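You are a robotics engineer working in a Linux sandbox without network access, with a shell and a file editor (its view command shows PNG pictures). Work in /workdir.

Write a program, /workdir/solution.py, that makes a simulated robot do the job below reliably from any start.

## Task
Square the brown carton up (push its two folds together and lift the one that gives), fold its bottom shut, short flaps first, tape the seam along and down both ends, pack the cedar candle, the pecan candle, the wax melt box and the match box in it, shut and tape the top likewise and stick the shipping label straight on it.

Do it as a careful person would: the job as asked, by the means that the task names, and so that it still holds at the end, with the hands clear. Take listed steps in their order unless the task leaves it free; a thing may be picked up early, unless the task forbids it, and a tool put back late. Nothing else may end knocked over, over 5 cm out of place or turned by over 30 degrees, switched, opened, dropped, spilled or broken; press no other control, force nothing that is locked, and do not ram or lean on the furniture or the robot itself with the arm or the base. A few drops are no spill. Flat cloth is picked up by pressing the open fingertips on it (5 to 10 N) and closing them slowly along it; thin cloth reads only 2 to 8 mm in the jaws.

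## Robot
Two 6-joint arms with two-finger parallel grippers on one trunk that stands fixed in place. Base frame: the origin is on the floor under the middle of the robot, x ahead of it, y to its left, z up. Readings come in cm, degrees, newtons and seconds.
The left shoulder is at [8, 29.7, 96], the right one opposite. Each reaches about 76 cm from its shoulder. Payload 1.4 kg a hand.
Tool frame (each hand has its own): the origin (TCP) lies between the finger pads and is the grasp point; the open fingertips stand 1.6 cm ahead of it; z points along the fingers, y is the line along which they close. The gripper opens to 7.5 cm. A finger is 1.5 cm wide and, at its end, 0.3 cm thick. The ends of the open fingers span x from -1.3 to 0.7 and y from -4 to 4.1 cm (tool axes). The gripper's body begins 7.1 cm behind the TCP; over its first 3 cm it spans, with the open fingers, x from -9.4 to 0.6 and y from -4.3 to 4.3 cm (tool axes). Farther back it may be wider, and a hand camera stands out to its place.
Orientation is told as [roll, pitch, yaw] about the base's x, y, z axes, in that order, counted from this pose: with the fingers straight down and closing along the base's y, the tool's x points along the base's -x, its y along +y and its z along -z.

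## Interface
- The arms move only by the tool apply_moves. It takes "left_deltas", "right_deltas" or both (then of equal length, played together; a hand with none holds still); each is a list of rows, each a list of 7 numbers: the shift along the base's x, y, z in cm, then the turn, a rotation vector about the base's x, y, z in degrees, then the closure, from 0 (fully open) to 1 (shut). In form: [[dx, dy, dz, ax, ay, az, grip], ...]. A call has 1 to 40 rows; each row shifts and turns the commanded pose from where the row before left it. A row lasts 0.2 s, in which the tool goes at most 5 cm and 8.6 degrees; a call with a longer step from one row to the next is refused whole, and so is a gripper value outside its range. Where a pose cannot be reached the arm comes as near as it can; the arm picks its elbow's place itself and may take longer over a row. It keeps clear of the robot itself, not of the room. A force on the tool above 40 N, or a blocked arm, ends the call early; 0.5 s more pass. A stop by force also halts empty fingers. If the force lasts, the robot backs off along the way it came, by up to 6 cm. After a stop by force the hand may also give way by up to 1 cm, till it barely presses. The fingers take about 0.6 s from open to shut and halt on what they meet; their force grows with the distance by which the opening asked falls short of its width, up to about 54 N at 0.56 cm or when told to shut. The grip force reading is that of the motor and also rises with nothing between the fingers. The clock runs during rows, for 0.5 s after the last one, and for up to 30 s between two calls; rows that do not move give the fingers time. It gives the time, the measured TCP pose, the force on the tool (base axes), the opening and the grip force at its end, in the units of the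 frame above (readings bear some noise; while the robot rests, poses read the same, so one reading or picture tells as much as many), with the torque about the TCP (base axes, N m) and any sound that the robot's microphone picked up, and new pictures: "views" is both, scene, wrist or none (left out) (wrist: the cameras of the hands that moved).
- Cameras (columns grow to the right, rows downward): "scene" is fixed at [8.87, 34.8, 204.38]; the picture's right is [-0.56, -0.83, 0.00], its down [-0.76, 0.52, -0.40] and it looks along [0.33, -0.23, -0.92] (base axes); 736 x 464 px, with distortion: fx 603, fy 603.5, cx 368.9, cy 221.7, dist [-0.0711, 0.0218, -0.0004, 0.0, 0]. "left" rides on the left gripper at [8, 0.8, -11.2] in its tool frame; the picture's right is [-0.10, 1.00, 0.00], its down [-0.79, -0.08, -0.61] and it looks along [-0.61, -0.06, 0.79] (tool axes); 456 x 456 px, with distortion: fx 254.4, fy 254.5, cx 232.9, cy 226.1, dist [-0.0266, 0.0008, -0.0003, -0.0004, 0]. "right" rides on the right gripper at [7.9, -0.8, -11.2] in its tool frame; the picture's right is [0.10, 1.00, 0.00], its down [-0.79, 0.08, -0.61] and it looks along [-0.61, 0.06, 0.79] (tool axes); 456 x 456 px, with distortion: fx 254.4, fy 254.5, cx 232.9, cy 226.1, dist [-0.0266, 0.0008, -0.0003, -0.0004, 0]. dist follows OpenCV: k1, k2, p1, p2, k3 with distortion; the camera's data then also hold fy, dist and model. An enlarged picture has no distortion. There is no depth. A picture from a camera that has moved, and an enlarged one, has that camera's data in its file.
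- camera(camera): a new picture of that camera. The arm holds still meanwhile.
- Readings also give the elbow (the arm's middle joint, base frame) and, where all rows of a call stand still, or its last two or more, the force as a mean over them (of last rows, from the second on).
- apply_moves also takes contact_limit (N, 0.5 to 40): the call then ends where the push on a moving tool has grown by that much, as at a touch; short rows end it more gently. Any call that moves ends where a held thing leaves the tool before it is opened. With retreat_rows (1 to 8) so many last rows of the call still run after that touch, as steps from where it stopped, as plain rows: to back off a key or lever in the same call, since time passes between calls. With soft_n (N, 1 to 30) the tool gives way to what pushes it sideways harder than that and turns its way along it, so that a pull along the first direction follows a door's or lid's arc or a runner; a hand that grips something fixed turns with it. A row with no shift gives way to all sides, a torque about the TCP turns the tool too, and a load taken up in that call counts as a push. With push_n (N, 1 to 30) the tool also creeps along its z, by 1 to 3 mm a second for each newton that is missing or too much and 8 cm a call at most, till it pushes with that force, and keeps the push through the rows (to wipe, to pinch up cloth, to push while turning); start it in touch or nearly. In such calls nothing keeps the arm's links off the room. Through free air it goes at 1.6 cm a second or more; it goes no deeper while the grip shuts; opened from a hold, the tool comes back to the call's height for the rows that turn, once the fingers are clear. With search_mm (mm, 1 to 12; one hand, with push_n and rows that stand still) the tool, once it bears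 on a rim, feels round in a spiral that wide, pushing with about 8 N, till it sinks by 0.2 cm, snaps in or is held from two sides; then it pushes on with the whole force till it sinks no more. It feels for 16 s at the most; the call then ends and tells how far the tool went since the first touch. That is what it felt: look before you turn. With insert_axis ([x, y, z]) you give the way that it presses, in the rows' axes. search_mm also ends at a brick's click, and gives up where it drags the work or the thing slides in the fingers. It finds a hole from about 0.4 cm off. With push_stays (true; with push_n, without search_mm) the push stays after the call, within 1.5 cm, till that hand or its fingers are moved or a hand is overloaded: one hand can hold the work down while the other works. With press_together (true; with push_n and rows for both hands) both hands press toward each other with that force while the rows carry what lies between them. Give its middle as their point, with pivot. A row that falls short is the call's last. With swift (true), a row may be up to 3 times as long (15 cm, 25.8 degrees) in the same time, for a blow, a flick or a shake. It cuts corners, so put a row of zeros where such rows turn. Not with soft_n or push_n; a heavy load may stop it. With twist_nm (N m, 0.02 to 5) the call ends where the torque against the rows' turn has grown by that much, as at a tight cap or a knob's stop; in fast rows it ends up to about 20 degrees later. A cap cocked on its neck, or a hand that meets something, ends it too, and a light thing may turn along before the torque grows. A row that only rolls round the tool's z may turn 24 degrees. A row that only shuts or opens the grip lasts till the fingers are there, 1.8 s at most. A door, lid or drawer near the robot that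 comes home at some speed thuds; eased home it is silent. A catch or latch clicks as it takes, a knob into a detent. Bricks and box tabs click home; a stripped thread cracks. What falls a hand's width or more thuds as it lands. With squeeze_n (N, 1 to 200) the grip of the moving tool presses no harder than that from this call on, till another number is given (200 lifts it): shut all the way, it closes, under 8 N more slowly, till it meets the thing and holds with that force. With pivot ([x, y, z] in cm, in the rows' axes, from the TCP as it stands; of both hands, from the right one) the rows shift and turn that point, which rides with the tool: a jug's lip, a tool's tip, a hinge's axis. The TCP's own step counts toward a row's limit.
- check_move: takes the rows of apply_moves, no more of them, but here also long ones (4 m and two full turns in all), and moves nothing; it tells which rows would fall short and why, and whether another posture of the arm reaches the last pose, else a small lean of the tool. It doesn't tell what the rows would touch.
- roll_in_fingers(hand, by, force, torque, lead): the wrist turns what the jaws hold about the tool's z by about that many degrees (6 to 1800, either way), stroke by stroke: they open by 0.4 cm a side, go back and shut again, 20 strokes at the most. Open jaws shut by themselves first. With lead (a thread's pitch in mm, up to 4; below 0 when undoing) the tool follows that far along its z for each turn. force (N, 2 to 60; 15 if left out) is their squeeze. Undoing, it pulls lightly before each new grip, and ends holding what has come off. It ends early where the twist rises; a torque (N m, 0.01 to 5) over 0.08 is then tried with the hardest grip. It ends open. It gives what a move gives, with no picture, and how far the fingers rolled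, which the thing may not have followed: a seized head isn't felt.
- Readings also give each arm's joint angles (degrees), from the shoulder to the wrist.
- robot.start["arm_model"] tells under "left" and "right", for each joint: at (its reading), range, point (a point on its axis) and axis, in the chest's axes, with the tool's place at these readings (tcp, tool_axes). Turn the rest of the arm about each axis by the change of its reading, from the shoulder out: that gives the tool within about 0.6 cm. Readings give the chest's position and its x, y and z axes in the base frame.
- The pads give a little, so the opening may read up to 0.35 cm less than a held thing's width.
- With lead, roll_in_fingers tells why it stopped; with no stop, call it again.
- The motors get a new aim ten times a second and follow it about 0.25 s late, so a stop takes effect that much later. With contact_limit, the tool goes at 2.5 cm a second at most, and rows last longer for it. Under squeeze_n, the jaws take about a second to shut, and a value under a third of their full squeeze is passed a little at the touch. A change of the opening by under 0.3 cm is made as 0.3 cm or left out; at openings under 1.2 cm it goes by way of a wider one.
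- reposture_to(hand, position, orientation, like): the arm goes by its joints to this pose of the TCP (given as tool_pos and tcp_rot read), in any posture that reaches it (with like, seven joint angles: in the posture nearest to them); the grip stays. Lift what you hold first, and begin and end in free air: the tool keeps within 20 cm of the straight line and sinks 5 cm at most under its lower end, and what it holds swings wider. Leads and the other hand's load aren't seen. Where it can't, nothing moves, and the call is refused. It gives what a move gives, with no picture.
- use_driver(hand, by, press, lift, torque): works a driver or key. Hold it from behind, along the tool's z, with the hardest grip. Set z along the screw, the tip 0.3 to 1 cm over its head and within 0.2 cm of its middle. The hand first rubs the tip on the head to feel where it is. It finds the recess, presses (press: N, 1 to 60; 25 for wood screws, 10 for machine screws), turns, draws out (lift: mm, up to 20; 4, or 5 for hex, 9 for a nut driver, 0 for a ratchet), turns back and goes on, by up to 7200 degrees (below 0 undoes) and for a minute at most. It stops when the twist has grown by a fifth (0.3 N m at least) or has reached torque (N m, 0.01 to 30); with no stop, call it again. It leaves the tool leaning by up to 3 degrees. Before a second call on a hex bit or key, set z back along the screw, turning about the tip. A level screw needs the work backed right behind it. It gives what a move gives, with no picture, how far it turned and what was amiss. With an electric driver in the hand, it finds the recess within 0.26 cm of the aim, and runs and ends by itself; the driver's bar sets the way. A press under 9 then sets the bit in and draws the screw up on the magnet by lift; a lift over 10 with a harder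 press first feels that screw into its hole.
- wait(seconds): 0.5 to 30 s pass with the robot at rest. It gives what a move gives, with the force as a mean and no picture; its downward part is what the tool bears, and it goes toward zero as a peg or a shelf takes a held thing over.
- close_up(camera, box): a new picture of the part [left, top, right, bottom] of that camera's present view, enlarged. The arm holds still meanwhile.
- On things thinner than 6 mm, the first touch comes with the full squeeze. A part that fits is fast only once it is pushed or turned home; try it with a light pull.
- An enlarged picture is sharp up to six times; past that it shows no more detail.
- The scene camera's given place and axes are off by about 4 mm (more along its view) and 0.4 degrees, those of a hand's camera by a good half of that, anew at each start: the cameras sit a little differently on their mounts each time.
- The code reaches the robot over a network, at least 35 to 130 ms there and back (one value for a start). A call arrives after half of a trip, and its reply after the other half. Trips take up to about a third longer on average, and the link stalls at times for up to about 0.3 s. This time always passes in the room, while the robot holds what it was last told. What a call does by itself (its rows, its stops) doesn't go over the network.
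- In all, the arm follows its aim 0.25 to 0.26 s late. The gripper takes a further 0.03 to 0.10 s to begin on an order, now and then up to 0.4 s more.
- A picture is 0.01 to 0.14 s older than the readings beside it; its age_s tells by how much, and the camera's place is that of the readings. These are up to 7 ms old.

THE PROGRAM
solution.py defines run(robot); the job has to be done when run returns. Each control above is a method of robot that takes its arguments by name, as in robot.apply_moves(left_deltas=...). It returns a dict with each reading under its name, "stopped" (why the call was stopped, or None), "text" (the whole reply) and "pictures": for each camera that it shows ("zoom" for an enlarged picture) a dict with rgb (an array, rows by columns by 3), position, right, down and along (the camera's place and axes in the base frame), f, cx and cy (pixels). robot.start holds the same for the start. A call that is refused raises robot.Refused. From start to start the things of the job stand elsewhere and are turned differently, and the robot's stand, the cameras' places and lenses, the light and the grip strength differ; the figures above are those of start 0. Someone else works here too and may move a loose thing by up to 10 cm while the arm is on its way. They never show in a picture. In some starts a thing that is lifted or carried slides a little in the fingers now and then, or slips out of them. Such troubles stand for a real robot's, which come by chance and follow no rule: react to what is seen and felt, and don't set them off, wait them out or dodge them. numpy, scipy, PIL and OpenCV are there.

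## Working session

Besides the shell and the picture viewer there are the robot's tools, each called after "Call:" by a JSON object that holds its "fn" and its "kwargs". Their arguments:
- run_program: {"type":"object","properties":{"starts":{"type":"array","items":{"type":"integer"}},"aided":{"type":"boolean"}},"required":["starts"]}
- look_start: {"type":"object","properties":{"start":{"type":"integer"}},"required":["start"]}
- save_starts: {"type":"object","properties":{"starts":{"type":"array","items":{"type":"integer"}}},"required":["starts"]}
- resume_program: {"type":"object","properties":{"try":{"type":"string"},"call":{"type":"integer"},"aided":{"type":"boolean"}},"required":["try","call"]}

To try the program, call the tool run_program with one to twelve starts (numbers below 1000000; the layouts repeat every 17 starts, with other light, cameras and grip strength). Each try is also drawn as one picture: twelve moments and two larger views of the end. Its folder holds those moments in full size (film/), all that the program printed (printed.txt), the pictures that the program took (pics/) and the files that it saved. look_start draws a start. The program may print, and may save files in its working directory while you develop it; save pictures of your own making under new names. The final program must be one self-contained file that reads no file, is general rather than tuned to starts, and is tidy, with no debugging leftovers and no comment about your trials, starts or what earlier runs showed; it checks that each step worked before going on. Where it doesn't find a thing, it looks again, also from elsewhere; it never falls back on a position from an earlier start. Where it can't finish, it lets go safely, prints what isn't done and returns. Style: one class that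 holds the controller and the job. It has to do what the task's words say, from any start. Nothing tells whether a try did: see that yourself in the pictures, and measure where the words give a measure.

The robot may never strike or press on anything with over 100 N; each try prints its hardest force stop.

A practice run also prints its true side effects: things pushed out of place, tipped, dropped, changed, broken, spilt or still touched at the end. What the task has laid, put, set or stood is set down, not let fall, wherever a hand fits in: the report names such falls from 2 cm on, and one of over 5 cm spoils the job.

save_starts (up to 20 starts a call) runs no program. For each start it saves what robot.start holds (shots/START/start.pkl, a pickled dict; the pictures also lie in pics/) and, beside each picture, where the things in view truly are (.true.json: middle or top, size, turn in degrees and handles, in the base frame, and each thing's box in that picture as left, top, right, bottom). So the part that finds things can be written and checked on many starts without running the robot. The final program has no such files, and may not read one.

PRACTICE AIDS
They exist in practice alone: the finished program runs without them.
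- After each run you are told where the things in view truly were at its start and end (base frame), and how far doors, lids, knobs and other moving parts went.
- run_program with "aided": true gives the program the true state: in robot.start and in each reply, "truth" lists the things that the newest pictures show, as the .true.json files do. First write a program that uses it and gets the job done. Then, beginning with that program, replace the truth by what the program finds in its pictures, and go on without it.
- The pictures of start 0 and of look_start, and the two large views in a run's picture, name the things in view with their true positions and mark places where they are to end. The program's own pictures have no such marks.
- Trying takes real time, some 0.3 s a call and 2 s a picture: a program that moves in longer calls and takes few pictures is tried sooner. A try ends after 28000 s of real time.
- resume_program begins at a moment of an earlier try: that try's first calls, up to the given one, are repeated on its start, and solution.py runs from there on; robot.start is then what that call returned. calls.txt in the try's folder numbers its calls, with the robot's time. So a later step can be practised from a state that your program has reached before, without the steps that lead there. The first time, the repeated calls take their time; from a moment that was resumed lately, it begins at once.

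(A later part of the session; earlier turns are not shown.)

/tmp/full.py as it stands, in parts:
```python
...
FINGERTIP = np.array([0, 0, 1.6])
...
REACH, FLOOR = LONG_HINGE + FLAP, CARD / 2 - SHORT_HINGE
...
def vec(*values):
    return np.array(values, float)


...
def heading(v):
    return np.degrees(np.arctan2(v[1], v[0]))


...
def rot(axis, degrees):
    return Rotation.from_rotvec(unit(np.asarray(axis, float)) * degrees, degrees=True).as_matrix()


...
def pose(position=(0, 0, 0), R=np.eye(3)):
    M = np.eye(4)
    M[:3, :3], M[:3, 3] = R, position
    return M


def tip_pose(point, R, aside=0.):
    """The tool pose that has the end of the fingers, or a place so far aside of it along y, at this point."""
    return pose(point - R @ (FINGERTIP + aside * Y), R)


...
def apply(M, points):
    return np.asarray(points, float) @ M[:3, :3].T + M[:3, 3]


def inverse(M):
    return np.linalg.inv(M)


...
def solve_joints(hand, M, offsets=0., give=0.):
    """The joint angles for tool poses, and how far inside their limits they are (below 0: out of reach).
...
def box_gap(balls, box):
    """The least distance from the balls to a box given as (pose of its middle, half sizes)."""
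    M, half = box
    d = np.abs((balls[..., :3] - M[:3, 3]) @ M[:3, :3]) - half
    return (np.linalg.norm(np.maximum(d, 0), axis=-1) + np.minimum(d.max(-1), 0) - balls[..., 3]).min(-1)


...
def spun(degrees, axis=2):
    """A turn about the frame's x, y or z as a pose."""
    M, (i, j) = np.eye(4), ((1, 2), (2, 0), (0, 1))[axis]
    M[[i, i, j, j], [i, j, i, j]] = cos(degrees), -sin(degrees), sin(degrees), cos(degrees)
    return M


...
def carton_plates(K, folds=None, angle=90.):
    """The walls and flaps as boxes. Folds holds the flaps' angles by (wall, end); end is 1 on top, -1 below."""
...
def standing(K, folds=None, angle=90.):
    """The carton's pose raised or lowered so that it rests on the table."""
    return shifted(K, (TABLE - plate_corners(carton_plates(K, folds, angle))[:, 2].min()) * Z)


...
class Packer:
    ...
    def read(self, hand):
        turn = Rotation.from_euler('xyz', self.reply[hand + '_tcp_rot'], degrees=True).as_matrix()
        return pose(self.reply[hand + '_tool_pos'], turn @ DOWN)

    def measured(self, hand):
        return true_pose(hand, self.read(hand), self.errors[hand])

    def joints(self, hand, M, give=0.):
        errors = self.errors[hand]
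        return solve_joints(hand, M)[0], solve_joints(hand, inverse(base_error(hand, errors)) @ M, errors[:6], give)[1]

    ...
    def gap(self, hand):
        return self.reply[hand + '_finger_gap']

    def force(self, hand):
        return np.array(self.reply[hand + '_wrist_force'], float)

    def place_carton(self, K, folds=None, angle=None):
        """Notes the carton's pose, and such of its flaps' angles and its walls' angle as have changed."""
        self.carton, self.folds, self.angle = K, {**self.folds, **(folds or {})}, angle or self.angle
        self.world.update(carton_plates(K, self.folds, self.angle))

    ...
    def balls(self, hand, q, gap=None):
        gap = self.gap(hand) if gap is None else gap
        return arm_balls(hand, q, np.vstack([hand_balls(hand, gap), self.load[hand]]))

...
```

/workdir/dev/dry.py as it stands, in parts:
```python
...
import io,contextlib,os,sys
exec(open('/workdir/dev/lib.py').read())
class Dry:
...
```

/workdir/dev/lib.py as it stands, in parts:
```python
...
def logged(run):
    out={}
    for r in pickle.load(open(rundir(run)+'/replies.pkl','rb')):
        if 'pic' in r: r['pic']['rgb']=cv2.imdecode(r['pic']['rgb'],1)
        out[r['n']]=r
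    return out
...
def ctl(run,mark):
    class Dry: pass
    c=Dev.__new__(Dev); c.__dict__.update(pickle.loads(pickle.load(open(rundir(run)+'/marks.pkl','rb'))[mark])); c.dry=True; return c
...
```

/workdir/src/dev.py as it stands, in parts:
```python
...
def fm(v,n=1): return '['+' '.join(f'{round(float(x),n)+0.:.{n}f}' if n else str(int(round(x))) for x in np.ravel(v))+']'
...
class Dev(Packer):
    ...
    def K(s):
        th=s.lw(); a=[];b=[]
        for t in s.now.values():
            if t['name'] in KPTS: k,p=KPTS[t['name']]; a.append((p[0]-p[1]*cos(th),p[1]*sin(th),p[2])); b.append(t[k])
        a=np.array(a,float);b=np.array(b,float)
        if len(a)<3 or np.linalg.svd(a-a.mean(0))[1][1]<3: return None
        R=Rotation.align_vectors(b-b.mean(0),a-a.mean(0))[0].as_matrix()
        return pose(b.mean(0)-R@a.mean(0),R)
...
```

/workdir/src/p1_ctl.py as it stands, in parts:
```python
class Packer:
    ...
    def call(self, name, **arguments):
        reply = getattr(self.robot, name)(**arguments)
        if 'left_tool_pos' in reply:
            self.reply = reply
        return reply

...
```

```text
s1=31/59 s2=40/75 s3=67/136 s4=156/358 s5=292/641 s6=365/777 #399:the left forearm #401:the left forearm #402:the left forearm #426:the left forearm #427:the left forearm #445:the left forearm #446:the left forearm #466:the left forearm [#493 Run the match box does not go into the carton] s7=516/1017 s8=566/1103 s9=592/1154 s10=678/1365 s11=760/1547 s12=775/1577 s13=811/1638 s14=844/1726 real 3265

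start 107: the program ran to its end; ended at 1795 s after 874 calls; force stops 0; side effects: none; picture: runs/080_start107/film.png
truly, at the start (base frame, cm): brown carton middle [46.2, 3.0, 76.2], turned -92.0 degrees; cedar candle middle [62.0, 29.4, 78.3], turned -91.0 degrees; brown carton inside top [41.7, 3.2, 83.6], turned -92.0 degrees; pecan candle middle [54.0, 20.6, 78.3], turned -91.0 degrees; wax melt box middle [62.0, 20.4, 77.8], turned -91.0 degrees; match box middle [54.0, 29.7, 77.5], turned -91.0 degrees; shipping label middle [49.3, -35.9, 83.5], turned -118.0 degrees; brown carton back bottom flap middle [36.8, -11.1, 77.1], turned to 0.0 degrees (shut 90.0, open 0.0); brown carton back wall middle [45.6, -11.5, 77.1], turned to 178.0 degrees (shut 90.0, open 0.0); brown carton front bottom flap middle [37.5, 3.4, 76.2], turned to 0.0 degrees (shut 90.0, open 0.0); brown carton left bottom flap middle [38.0, 6.6, 76.8], turned to 0.0 degrees (shut 90.0, open 0.0); brown carton left wall middle [46.3, 6.3, 76.8], turned to 2.0 degrees (shut 90.0, open 0.0); brown carton back top flap middle [54.3, -11.8, 77.1], turned to 0.0 degrees (shut 90.0, open 0.0); brown carton front top flap middle [55.0, 2.6, 76.2], turned to 0.0 degrees (shut 90.0, open 0.0); brown carton left top flap middle [54.7, 5.9, 76.8], turned to 0.0 degrees (shut 90.0, open 0.0); order tray middle [57.9, 25.0, 76.6], turned -91.0 degrees
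truly, at the end (base frame, cm): brown carton middle [47.3, -7.9, 81.2], turned -146.0 degrees; shipping label middle [41.5, 0.3, 86.5], turned -56.0 degrees; label feeder middle [51.6, -37.1, 79.7], turned -118.0 degrees; brown carton right wall middle [34.2, -7.9, 81.2], turned to 88.9 degrees (shut 90.0, open 0.0); brown carton right top flap middle [37.2, -5.8, 85.9], turned to 90.3 degrees (shut 90.0, open 0.0); red tape gun middle [52.4, 45.2, 78.9], turned -4.0 degrees; brown carton back wall middle [38.7, 4.2, 81.2], turned to 91.1 degrees (shut 90.0, open 0.0); brown carton front top flap middle [45.2, -4.9, 86.3], turned to 90.2 degrees (shut 90.0, open 0.0); teal t-shirt middle [49.0, 64.0, 79.0], its own corners (two of the hem, then the upper outer ends) [[45.9, 62.8, 76.9], [48.5, 62.2, 76.1], [54.9, 55.3, 76.1], [46.4, 73.9, 76.2]], the middle of its top edge [53.4, 65.6, 76.2], 21% lying open; brown carton back top flap middle [40.8, 1.2, 86.3], turned to 90.2 degrees (shut 90.0, open 0.0); order tray middle [57.9, 25.0, 76.6], turned -91.0 degrees; brown carton left top flap middle [48.8, 2.1, 85.9], turned to 89.9 degrees (shut 90.0, open 0.0)
truly, parts that move: brown carton back bottom flap turns from 90 (shut) to 0 (open) degrees: 0 at the start, 0 to 90.6 on the way, 90 at the end; brown carton back wall turns from 90 (shut) to 0 (open) degrees: 178 at the start, 45 to 178 on the way, 91.1 at the end; brown carton front bottom flap turns from 90 (shut) to 0 (open) degrees: 0 at the start, -0.1 to 90.6 on the way, 90 at the end; brown carton left bottom flap turns from 90 (shut) to 0 (open) degrees: 0 at the start, -0.5 to 172 on the way, 89.7 at the end; brown carton left wall turns from 90 (shut) to 0 (open) degrees: 2 at the start, 2 to 135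 on the way, 88.9 at the end; brown carton back top flap turns from 90 (shut) to 0 (open) degrees: 0 at the start, -0.9 to 90.4 on the way, 90.2 at the end; brown carton front top flap turns from 90 (shut) to 0 (open) degrees: 0 at the start, -12.1 to 90.4 on the way, 90.2 at the end; brown carton left top flap turns from 90 (shut) to 0 (open) degrees: 0 at the start, -0.3 to 161.9 on the way, 89.9 at the end
s1=31/57 s2=46/81 s3=83/155 #117:held thing left the tool; the  s4=173/371 [#311 Run the tape does not lie on the seam] s5=374/791 s6=445/920 #500:the left forearm #516:the left forearm #517:the left forearm s7=539/1080 s8=602/1191 s9=627/1244 s10=719/1456 s11=803/1631 s12=818/1661 s13=847/1710 s14=874/1795 real 3413

start 108: the program ran to its end; ended at 1599 s after 768 calls; force stops 0; side effects: none; picture: runs/080_start108/film.png
truly, at the start (base frame, cm): brown carton middle [37.3, 6.3, 76.2], turned -87.0 degrees; cedar candle middle [50.2, 34.3, 78.3], turned -91.0 degrees; brown carton inside top [32.9, 6.0, 83.6], turned -87.0 degrees; pecan candle middle [42.3, 25.4, 78.3], turned -91.0 degrees; wax melt box middle [50.3, 25.3, 77.8], turned -91.0 degrees; match box middle [42.2, 34.5, 77.5], turned -91.0 degrees; shipping label middle [45.6, -27.3, 83.5], turned -60.0 degrees; brown carton back bottom flap middle [29.4, -8.7, 77.1], turned to 0.0 degrees (shut 90.0, open 0.0); brown carton back wall middle [38.1, -8.2, 77.1], turned to 178.0 degrees (shut 90.0, open 0.0); brown carton front bottom flap middle [28.6, 5.8, 76.2], turned to 0.0 degrees (shut 90.0, open 0.0); brown carton left bottom flap middle [28.8, 9.1, 76.8], turned to 0.0 degrees (shut 90.0, open 0.0); brown carton left wall middle [37.2, 9.5, 76.8],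 turned to 2.0 degrees (shut 90.0, open 0.0); order tray middle [46.2, 29.8, 76.6], turned -91.0 degrees; brown carton back top flap middle [46.9, -7.7, 77.1], turned to 0.0 degrees (shut 90.0, open 0.0); brown carton front top flap middle [46.1, 6.7, 76.2], turned to 0.0 degrees (shut 90.0, open 0.0); brown carton left top flap middle [45.5, 10.0, 76.8], turned to 0.0 degrees (shut 90.0, open 0.0)
truly, at the end (base frame, cm): brown carton middle [47.9, -7.6, 81.2], turned -144.0 degrees; shipping label middle [42.0, 0.6, 86.5], turned -53.0 degrees; label feeder middle [47.9, -26.0, 79.7], turned -60.0 degrees; order tray middle [46.2, 29.7, 76.6], turned -90.0 degrees; red tape gun middle [43.8, 50.6, 78.9], turned -2.0 degrees; brown carton right wall middle [34.8, -7.9, 81.2], turned to 89.7 degrees (shut 90.0, open 0.0); brown carton right top flap middle [37.8, -5.7, 85.9], turned to 90.1 degrees (shut 90.0, open 0.0); brown carton back wall middle [39.0, 4.4, 81.2], turned to 90.3 degrees (shut 90.0, open 0.0); brown carton front top flap middle [45.7, -4.6, 86.3], turned to 90.3 degrees (shut 90.0, open 0.0); teal t-shirt middle [39.1, 68.9, 79.1], its own corners (two of the hem, then the upper outer ends) [[35.9, 67.8, 76.9], [38.5, 67.1, 76.1], [44.9, 60.3, 76.1], [36.4, 78.9, 76.2]], the middle of its top edge [43.5, 70.6, 76.2], 21% lying open; brown carton back top flap middle [41.2, 1.4, 86.3], turned to 90.3 degrees (shut 90.0, open 0.0); brown carton left top flap middle [49.1, 2.5, 85.9], turned to 90.0 degrees (shut 90.0, open 0.0); blunt pencil middle [52.5, -65.1, 76.4], turned -91.0 degrees
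truly, parts that move: brown carton back bottom flap turns from 90 (shut) to 0 (open) degrees: 0 at the start, 0 to 90.4 on the way, 90 at the end; brown carton back wall turns from 90 (shut) to 0 (open) degrees: 178 at the start, 45 to 178 on the way, 90.3 at the end; brown carton front bottom flap turns from 90 (shut) to 0 (open) degrees: 0 at the start, -4.5 to 90.4 on the way, 90 at the end; brown carton left bottom flap turns from 90 (shut) to 0 (open) degrees: 0 at the start, -0.5 to 166.2 on the way, 89.7 at the end; brown carton left wall turns from 90 (shut) to 0 (open) degrees: 2 at the start, 2 to 135 on the way, 89.7 at the end; brown carton back top flap turns from 90 (shut) to 0 (open) degrees: 0 at the start, -2 to 90.5 on the way, 90.3 at the end; brown carton front top flap turns from 90 (shut) to 0 (open) degrees: 0 at the start, -2.4 to 90.5 on the way, 90.3 at the end; brown carton left top flap turns from 90 (shut) to 0 (open) degrees: 0 at the start, 0 to 161.7 on the way, 90 at the end
s1=31/60 s2=40/74 s3=70/143 s4=161/372 #197:held thing left the tool; the  [#197 Run the tape gun slipped out of the fingers] s5=287/640 s6=358/771 s7=429/883 s8=478/965 s9=504/1014 s10=594/1230 s11=680/1412 s12=696/1443 s13=732/1507 s14=768/1597 real 2928

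start 110: the program ran to its end; ended at 1325 s after 651 calls; force stops 0; side effects: none; picture: runs/080_start110/film.png
truly, at the start (base frame, cm): brown carton middle [39.0, -0.2, 76.2], turned -97.0 degrees; cedar candle middle [31.1, 27.8, 78.3], turned -11.0 degrees; brown carton inside top [34.6, 0.3, 83.6], turned -97.0 degrees; pecan candle middle [38.5, 18.4, 78.3], turned -11.0 degrees; wax melt box middle [40.0, 26.3, 77.8], turned -11.0 degrees; match box middle [29.5, 19.9, 77.5], turned -11.0 degrees; shipping label middle [34.3, -35.1, 83.5], turned -109.0 degrees; brown carton back bottom flap middle [28.6, -13.5, 77.1], turned to 0.0 degrees (shut 90.0, open 0.0); order tray middle [34.8, 23.0, 76.6], turned -11.0 degrees; brown carton back wall middle [37.2, -14.6, 77.1], turned to 178.0 degrees (shut 90.0, open 0.0); brown carton front bottom flap middle [30.3, 0.9, 76.2], turned to 0.0 degrees (shut 90.0, open 0.0); brown carton back top flap middle [45.9, -15.7, 77.1], turned to 0.0 degrees (shut 90.0, open 0.0); brown carton left bottom flap middle [31.1, 4.1, 76.8], turned to 0.0 degrees (shut 90.0, open 0.0); brown carton left wall middle [39.4, 3.0, 76.8], turned to 2.0 degrees (shut 90.0, open 0.0); brown carton front top flap middle [47.7, -1.3, 76.2], turned to 0.0 degrees (shut 90.0, open 0.0); brown carton left top flap middle [47.7, 2.0, 76.8], turned to 0.0 degrees (shut 90.0, open 0.0)
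truly, at the end (base frame, cm): brown carton middle [36.2, 0.7, 91.5], turned -134.0 degrees; cedar candle middle [31.1, 27.8, 78.3], turned -11.0 degrees; brown carton inside top [38.8, -1.8, 83.6], turned -134.0 degrees; pecan candle middle [38.5, 18.4, 78.3], turned -11.0 degrees; wax melt box middle [36.6, -1.6, 78.9], turned 42.0 degrees; match box middle [42.4, 4.3, 78.5], turned -134.0 degrees; shipping label middle [34.3, -35.1, 83.5], turned -109.0 degrees; label feeder middle [36.7, -36.0, 79.7], turned -109.0 degrees; red tape gun middle [32.5, 45.8, 78.9], turned -21.0 degrees; brown carton left top flap middle [37.2, 14.9, 85.0], turned to -1.0 degrees (shut 90.0, open 0.0); order tray middle [34.8, 23.0, 76.6], turned -11.0 degrees; brown carton front top flap middle [29.9, 6.8, 92.7], turned to -4.3 degrees (shut 90.0, open 0.0); teal t-shirt middle [34.1, 63.9, 79.1], its own corners (two of the hem, then the upper outer ends) [[30.9, 62.8, 76.9], [33.5, 62.1, 76.1], [39.9, 55.3, 76.1], [31.4, 73.9, 76.2]], the middle of its top edge [38.5, 65.6, 76.2], 21% lying open; brown carton right wall middle [28.2, -6.3, 84.1], turned to 90.9 degrees (shut 90.0, open 0.0); brown carton right bottom flap middle [34.2, -6.9, 83.7], turned to 89.8 degrees (shut 90.0, open 0.0); brown carton left wall middle [43.1, 9.1, 84.1], turned to 90.9 degrees (shut 90.0, open 0.0)
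truly, parts that move: brown carton back bottom flap turns from 90 (shut) to 0 (open) degrees: 0 at the start, 0 to 90.5 on the way, 90.1 at the end; brown carton back wall turns from 90 (shut) to 0 (open) degrees: 178 at the start, 45 to 178 on the way, 89.1 at the end; brown carton front bottom flap turns from 90 (shut) to 0 (open) degrees: 0 at the start, -5.7 to 90.6 on the way, 90.1 at the end; brown carton back top flap turns from 90 (shut) to 0 (open) degrees: 0 at the start, -1.3 to 5.4 on the way, -0.5 at the end; brown carton left bottom flap turns from 90 (shut) to 0 (open) degrees: 0 at the start, -0.4 to 164.9 on the way, 89.8 at the end; brown carton left wall turns from 90 (shut) to 0 (open) degrees: 2 at the start, 2 to 135 on the way, 90.9 at the end; brown carton front top flap turns from 90 (shut) to 0 (open) degrees: 0 at the start, -15 to 8.5 on the way, -4.3 at the end; brown carton left top flap turns from 90 (shut) to 0 (open) degrees: 0 at the start, -1.5 to 5.5 on the way, -1 at the end
s1=31/57 s2=44/75 s3=74/139 [#259 Run the right flap does not stay folded] s4=325/697 s5=425/904 #488:arm can't take that pose from  s6=492/1045 #507:the left forearm #508:the left forearm #509:the left forearm #510:the left forearm #511:the left forearm #512:the left forearm #522:the left forearm #523:the left forearm #524:the left forearm #543:the left forearm #544:the left forearm #558:the left forearm #559:the left forearm #573:the left forearm #574:the left forearm #590:the left forearm #591:the left forearm [#594 Run the match box does not go into the carton] [#644 Run no room to hold the carton] [#651 Run no room to hold the carton] real 2274

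start 112: the program ran to its end; ended at 890 s after 413 calls; force stops 0; side effects: order gun is still touched; picture: runs/080_start112/film.png
truly, at the start (base frame, cm): brown carton middle [48.9, 3.6, 76.2], turned -86.0 degrees; cedar candle middle [59.3, 21.6, 78.3], turned 171.0 degrees; brown carton inside top [44.4, 3.2, 83.6], turned -86.0 degrees; pecan candle middle [51.6, 30.6, 78.3], turned 171.0 degrees; wax melt box middle [50.4, 22.7, 77.8], turned 171.0 degrees; match box middle [60.7, 29.5, 77.5], turned 171.0 degrees; shipping label middle [50.9, -29.9, 83.5], turned -87.0 degrees; brown carton back bottom flap middle [41.2, -11.5, 77.1], turned to 0.0 degrees (shut 90.0, open 0.0); brown carton front bottom flap middle [40.1, 2.9, 76.2], turned to 0.0 degrees (shut 90.0, open 0.0); brown carton left bottom flap middle [40.3, 6.2, 76.8], turned to 0.0 degrees (shut 90.0, open 0.0); brown carton back wall middle [49.9, -10.9, 77.1], turned to 178.0 degrees (shut 90.0, open 0.0); brown carton left wall middle [48.6, 6.8, 76.8], turned to 2.0 degrees (shut 90.0, open 0.0); teal t-shirt middle [49.1, 68.9, 79.1], its own corners (two of the hem, then the upper outer ends) [[45.9, 67.8, 76.9], [48.5, 67.2, 76.1], [54.9, 60.3, 76.1], [46.4, 78.9, 76.2]], the middle of its top edge [53.4, 70.6, 76.2], 21% lying open; red tape gun middle [54.9, 45.6, 78.9], turned 7.0 degrees; brown carton back top flap middle [58.6, -10.3, 77.1], turned to 0.0 degrees (shut 90.0, open 0.0); brown carton front top flap middle [57.6, 4.2, 76.2], turned to 0.0 degrees (shut 90.0, open 0.0)
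truly, at the end (base frame, cm): brown carton middle [41.8, 5.3, 88.4], turned -141.0 degrees; cedar candle middle [59.3, 21.6, 78.3], turned 171.0 degrees; brown carton inside top [46.5, -0.5, 92.9], turned -141.0 degrees; pecan candle middle [51.6, 30.6, 78.3], turned 171.0 degrees; wax melt box middle [50.4, 22.7, 77.8], turned 171.0 degrees; match box middle [60.7, 29.5, 77.5], turned 171.0 degrees; shipping label middle [50.8, -30.1, 83.5], turned -86.0 degrees; red tape gun middle [57.9, 8.1, 108.0], turned -136.0 degrees; brown carton back bottom flap middle [48.8, -3.5, 93.4], turned to 90.4 degrees (shut 90.0, open 0.0); brown carton front bottom flap middle [44.1, 2.4, 93.4], turned to 90.4 degrees (shut 90.0, open 0.0); brown carton back wall middle [51.1, -6.3, 88.4], turned to 90.4 degrees (shut 90.0, open 0.0); brown carton right bottom flap middle [41.0, -4.9, 93.0], turned to 90.9 degrees (shut 90.0, open 0.0); brown carton left top flap middle [54.7, 6.1, 80.0], turned to 1.2 degrees (shut 90.0, open 0.0); leaflet middle [77.8, 5.5, 89.3], turned -90.0 degrees; brown carton right wall middle [38.1, -7.2, 88.4], turned to 89.6 degrees (shut 90.0, open 0.0); label feeder middle [53.4, -29.9, 79.7], turned -86.0 degrees
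truly, parts that move: brown carton back bottom flap turns from 90 (shut) to 0 (open) degrees: 0 at the start, 0 to 90.4 on the way, 90.4 at the end; brown carton front bottom flap turns from 90 (shut) to 0 (open) degrees: 0 at the start, 0 to 90.4 on the way, 90.4 at the end; brown carton left bottom flap turns from 90 (shut) to 0 (open) degrees: 0 at the start, 0 to 166.9 on the way, 90.9 at the end; brown carton back wall turns from 90 (shut) to 0 (open) degrees: 178 at the start, 45 to 178 on the way, 90.4 at the end; brown carton left wall turns from 90 (shut) to 0 (open) degrees: 2 at the start, 2 to 135 on the way, 89.6 at the end; brown carton back top flap turns from 90 (shut) to 0 (open) degrees: 0 at the start, -2 to 8.8 on the way, 0.2 at the end; brown carton front top flap turns from 90 (shut) to 0 (open) degrees: 0 at the start, -2.3 to 8.1 on the way, 1.4 at the end; brown carton left top flap turns from 90 (shut) to 0 (open) degrees: 0 at the start, 0 to 1.7 on the way, 1.2 at the end
s1=31/58 s2=40/77 s3=68/140 s4=156/367 [#234 Run the tape does not lie on the seam] [#310 Run the tape does not lie on the seam] #342:held thing left the tool; the  [#342 Run the tape gun slipped out of the fingers] [#413 Run the tape does not lie on the seam] real 1762

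start 114: the program ran to its end; ended at 1597 s after 786 calls; force stops 0; side effects: none; picture: runs/080_start114/film.png
truly, at the start (base frame, cm): brown carton middle [43.2, 10.8, 76.2], turned -79.0 degrees; cedar candle middle [50.2, 31.3, 78.3], turned 163.0 degrees; brown carton inside top [38.8, 10.0, 83.6], turned -79.0 degrees; pecan candle middle [43.7, 41.4, 78.3], turned 163.0 degrees; wax melt box middle [41.5, 33.7, 77.8], turned 163.0 degrees; match box middle [52.5, 39.0, 77.5], turned 163.0 degrees; shipping label middle [47.6, -23.4, 83.5], turned -68.0 degrees; brown carton back bottom flap middle [37.3, -5.0, 77.1], turned to 0.0 degrees (shut 90.0, open 0.0); brown carton front bottom flap middle [34.6, 9.2, 76.2], turned to 0.0 degrees (shut 90.0, open 0.0); brown carton left bottom flap middle [34.4, 12.5, 76.8], turned to 0.0 degrees (shut 90.0, open 0.0); brown carton back wall middle [45.9, -3.4, 77.1], turned to 178.0 degrees (shut 90.0, open 0.0); brown carton left wall middle [42.6, 14.0, 76.8], turned to 2.0 degrees (shut 90.0, open 0.0); brown carton back top flap middle [54.5, -1.7, 77.1], turned to 0.0 degrees (shut 90.0, open 0.0); brown carton front top flap middle [51.8, 12.5, 76.2], turned to 0.0 degrees (shut 90.0, open 0.0); brown carton left top flap middle [50.8, 15.6, 76.8], turned to 0.0 degrees (shut 90.0, open 0.0); label feeder middle [50.0, -22.5, 79.7], turned -68.0 degrees
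truly, at the end (base frame, cm): brown carton middle [48.2, -7.7, 81.2], turned -145.0 degrees; shipping label middle [42.3, 0.7, 86.5], turned -55.0 degrees; order tray middle [47.0, 36.5, 76.6], turned 163.0 degrees; label feeder middle [50.0, -22.5, 79.7], turned -68.0 degrees; brown carton right wall middle [35.3, -7.6, 81.2], turned to 90.6 degrees (shut 90.0, open 0.0); brown carton right top flap middle [38.3, -5.5, 85.9], turned to 89.9 degrees (shut 90.0, open 0.0); red tape gun middle [51.0, 55.0, 78.9], turned -2.0 degrees; brown carton back wall middle [39.9, 4.7, 81.2], turned to 89.4 degrees (shut 90.0, open 0.0); brown carton back top flap middle [42.0, 1.6, 86.3], turned to 90.2 degrees (shut 90.0, open 0.0); brown carton front top flap middle [46.1, -4.6, 86.3], turned to 90.2 degrees (shut 90.0, open 0.0); brown carton left top flap middle [49.8, 2.5, 85.9], turned to 89.9 degrees (shut 90.0, open 0.0)
truly, parts that move: brown carton back bottom flap turns from 90 (shut) to 0 (open) degrees: 0 at the start, 0 to 90.4 on the way, 90 at the end; brown carton front bottom flap turns from 90 (shut) to 0 (open) degrees: 0 at the start, 0 to 90.3 on the way, 90 at the end; brown carton left bottom flap turns from 90 (shut) to 0 (open) degrees: 0 at the start, -0.3 to 172 on the way, 89.7 at the end; brown carton back wall turns from 90 (shut) to 0 (open) degrees: 178 at the start, 45 to 178 on the way, 89.4 at the end; brown carton left wall turns from 90 (shut) to 0 (open) degrees: 2 at the start, 2 to 135 on the way, 90.6 at the end; brown carton back top flap turns from 90 (shut) to 0 (open) degrees: 0 at the start, -2 to 90.3 on the way, 90.2 at the end; brown carton front top flap turns from 90 (shut) to 0 (open) degrees: 0 at the start, -11.8 to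 90.3 on the way, 90.2 at the end; brown carton left top flap turns from 90 (shut) to 0 (open) degrees: 0 at the start, -0.5 to 156.8 on the way, 89.9 at the end
s1=31/56 s2=40/69 s3=67/127 s4=168/363 s5=265/560 #333:arm can't take that pose from  s6=338/694 #411:the left forearm #428:the left forearm [#452 Run the match box does not go into the carton] s7=455/887 s8=500/959 s9=524/1006 s10=629/1248 s11=712/1431 s12=727/1461 s13=753/1508 s14=786/1596 real 2901

start 116: the program ran to its end; ended at 216 s after 111 calls; force stops 0; side effects: none; picture: runs/080_start116/film.png
truly, at the start (base frame, cm): brown carton middle [37.9, 0.7, 76.2], turned -86.0 degrees; cedar candle middle [30.2, 20.3, 78.3], turned 82.0 degrees; brown carton inside top [33.5, 0.4, 83.6], turned -86.0 degrees; pecan candle middle [39.2, 28.1, 78.3], turned 82.0 degrees; wax melt box middle [31.3, 29.2, 77.8], turned 82.0 degrees; match box middle [38.1, 19.1, 77.5], turned 82.0 degrees; shipping label middle [34.1, -33.3, 83.5], turned -94.0 degrees; order tray middle [34.8, 24.2, 76.6], turned 82.0 degrees; brown carton back bottom flap middle [30.1, -14.4, 77.1], turned to 0.0 degrees (shut 90.0, open 0.0); brown carton front bottom flap middle [29.2, 0.1, 76.2], turned to 0.0 degrees (shut 90.0, open 0.0); brown carton left bottom flap middle [29.4, 3.4, 76.8], turned to 0.0 degrees (shut 90.0, open 0.0); brown carton back wall middle [38.9, -13.8, 77.1], turned to 178.0 degrees (shut 90.0, open 0.0); brown carton left wall middle [37.7, 3.9, 76.8], turned to 2.0 degrees (shut 90.0, open 0.0); red tape gun middle [38.8, 43.7, 78.9], turned 4.0 degrees; brown carton back top flap middle [47.6, -13.2, 77.1], turned to 0.0 degrees (shut 90.0, open 0.0); brown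 carton front top flap middle [46.7, 1.2, 76.2], turned to 0.0 degrees (shut 90.0, open 0.0)
truly, at the end (base frame, cm): brown carton middle [34.4, -14.4, 88.4], turned -35.0 degrees; cedar candle middle [30.2, 20.3, 78.3], turned 82.0 degrees; brown carton inside top [38.6, -8.3, 92.9], turned -35.0 degrees; pecan candle middle [39.2, 28.1, 78.3], turned 82.0 degrees; wax melt box middle [31.3, 29.2, 77.8], turned 82.0 degrees; match box middle [38.1, 19.1, 77.5], turned 82.0 degrees; shipping label middle [34.1, -33.3, 83.5], turned -93.0 degrees; label feeder middle [36.7, -33.5, 79.7], turned -93.0 degrees; brown carton front bottom flap middle [34.4, -14.3, 97.2], turned to 1.0 degrees (shut 90.0, open 0.0); red tape gun middle [38.8, 43.7, 78.9], turned 4.0 degrees; order tray middle [34.8, 24.2, 76.6], turned 82.0 degrees; brown carton right bottom flap middle [49.5, -16.7, 96.8], turned to 0.4 degrees (shut 90.0, open 0.0); brown carton front top flap middle [34.4, -14.3, 79.6], turned to 1.0 degrees (shut 90.0, open 0.0); brown carton right wall middle [49.5, -16.7, 88.4], turned to 64.5 degrees (shut 90.0, open 0.0); brown carton left bottom flap middle [32.1, -4.5, 96.8], turned to 0.5 degrees (shut 90.0, open 0.0); teal t-shirt middle [34.1, 63.9, 79.1], its own corners (two of the hem, then the upper outer ends) [[30.9, 62.8, 76.9], [33.5, 62.1, 76.1], [39.9, 55.3, 76.1], [31.4, 73.9, 76.2]], the middle of its top edge [38.5, 65.6, 76.2], 21% lying open
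truly, parts that move: brown carton back bottom flap turns from 90 (shut) to 0 (open) degrees: 0 at the start, 0 to 0 on the way, 0 at the end; brown carton front bottom flap turns from 90 (shut) to 0 (open) degrees: 0 at the start, 0 to 1 on the way, 1 at the end; brown carton left bottom flap turns from 90 (shut) to 0 (open) degrees: 0 at the start, 0 to 0.5 on the way, 0.5 at the end; brown carton back wall turns from 90 (shut) to 0 (open) degrees: 178 at the start, 45 to 178 on the way, 115.5 at the end; brown carton left wall turns from 90 (shut) to 0 (open) degrees: 2 at the start, 2 to 135 on the way, 64.5 at the end; brown carton back top flap turns from 90 (shut) to 0 (open) degrees: 0 at the start, 0 to 0.9 on the way, 0.9 at the end; brown carton front top flap turns from 90 (shut) to 0 (open) degrees: 0 at the start, 0 to 1.1 on the way, 1 at the end; brown carton left top flap turns from 90 (shut) to 0 (open) degrees: 0 at the start, 0 to 1.4 on the way, 1.3 at the end
s1=31/57 s2=40/72 s3=69/131 [#101 Run no room to hold the carton] [#107 Run no room to hold the carton] [#109 Run no room to hold the carton] [#111 Run no room to hold the carton] real 396

start 118: the program ran to its end; ended at 1585 s after 788 calls; force stops 0; side effects: none; picture: runs/080_start118/film.png
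truly, at the start (base frame, cm): brown carton middle [46.5, 17.2, 76.2], turned -90.0 degrees; cedar candle middle [57.5, 44.5, 78.3], turned -90.0 degrees; brown carton inside top [42.0, 17.2, 83.6], turned -90.0 degrees; pecan candle middle [49.7, 35.5, 78.3], turned -90.0 degrees; wax melt box middle [57.7, 35.5, 77.8], turned -90.0 degrees; match box middle [49.5, 44.6, 77.5], turned -90.0 degrees; shipping label middle [50.9, -19.5, 83.5], turned -90.0 degrees; brown carton back bottom flap middle [37.7, 2.7, 77.1], turned to 0.0 degrees (shut 90.0, open 0.0); brown carton back wall middle [46.5, 2.7, 77.1], turned to 178.0 degrees (shut 90.0, open 0.0); brown carton front bottom flap middle [37.7, 17.2, 76.2], turned to 0.0 degrees (shut 90.0, open 0.0); brown carton left bottom flap middle [38.1, 20.5, 76.8], turned to 0.0 degrees (shut 90.0, open 0.0); brown carton left wall middle [46.5, 20.5, 76.8], turned to 2.0 degrees (shut 90.0, open 0.0); brown carton back top flap middle [55.3, 2.7, 77.1], turned to 0.0 degrees (shut 90.0, open 0.0); label feeder middle [53.5, -19.5, 79.7], turned -90.0 degrees; brown carton front top flap middle [55.3, 17.2, 76.2], turned to 0.0 degrees (shut 90.0, open 0.0); order tray middle [53.5, 40.0, 76.6], turned -90.0 degrees
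truly, at the end (base frame, cm): brown carton middle [48.3, -7.0, 81.2], turned -144.0 degrees; shipping label middle [42.2, 1.2, 86.5], turned -54.0 degrees; order tray middle [53.5, 40.0, 76.6], turned -90.0 degrees; brown carton right wall middle [35.3, -7.1, 81.2], turned to 89.7 degrees (shut 90.0, open 0.0); brown carton right top flap middle [38.3, -5.0, 85.9], turned to 90.0 degrees (shut 90.0, open 0.0); label feeder middle [53.5, -19.5, 79.7], turned -90.0 degrees; red tape gun middle [49.2, 58.7, 78.9], turned 0.0 degrees; brown carton back wall middle [39.6, 5.1, 81.2], turned to 90.3 degrees (shut 90.0, open 0.0); brown carton back top flap middle [41.8, 2.1, 86.3], turned to 90.3 degrees (shut 90.0, open 0.0); brown carton front top flap middle [46.2, -4.0, 86.3], turned to 90.2 degrees (shut 90.0, open 0.0); blunt pencil middle [57.5, -55.1, 76.4], turned -91.0 degrees; brown carton left top flap middle [49.7, 3.1, 85.9], turned to 90.0 degrees (shut 90.0, open 0.0)
truly, parts that move: brown carton back bottom flap turns from 90 (shut) to 0 (open) degrees: 0 at the start, 0 to 90.4 on the way, 90 at the end; brown carton back wall turns from 90 (shut) to 0 (open) degrees: 178 at the start, 45 to 178 on the way, 90.3 at the end; brown carton front bottom flap turns from 90 (shut) to 0 (open) degrees: 0 at the start, 0 to 90.4 on the way, 90 at the end; brown carton left bottom flap turns from 90 (shut) to 0 (open) degrees: 0 at the start, 0 to 169.5 on the way, 89.7 at the end; brown carton left wall turns from 90 (shut) to 0 (open) degrees: 2 at the start, 2 to 135 on the way, 89.7 at the end; brown carton back top flap turns from 90 (shut) to 0 (open) degrees: 0 at the start, -2 to 90.4 on the way, 90.3 at the end; brown carton front top flap turns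 from 90 (shut) to 0 (open) degrees: 0 at the start, -5.6 to 90.4 on the way, 90.2 at the end; brown carton left top flap turns from 90 (shut) to 0 (open) degrees: 0 at the start, -1.1 to 161.7 on the way, 90 at the end
s1=31/55 s2=40/68 s3=67/130 s4=157/341 s5=269/562 s6=347/699 s7=436/833 s8=500/946 s9=528/995 s10=629/1231 s11=713/1413 s12=728/1442 s13=759/1500 s14=788/1584 real 3049
```

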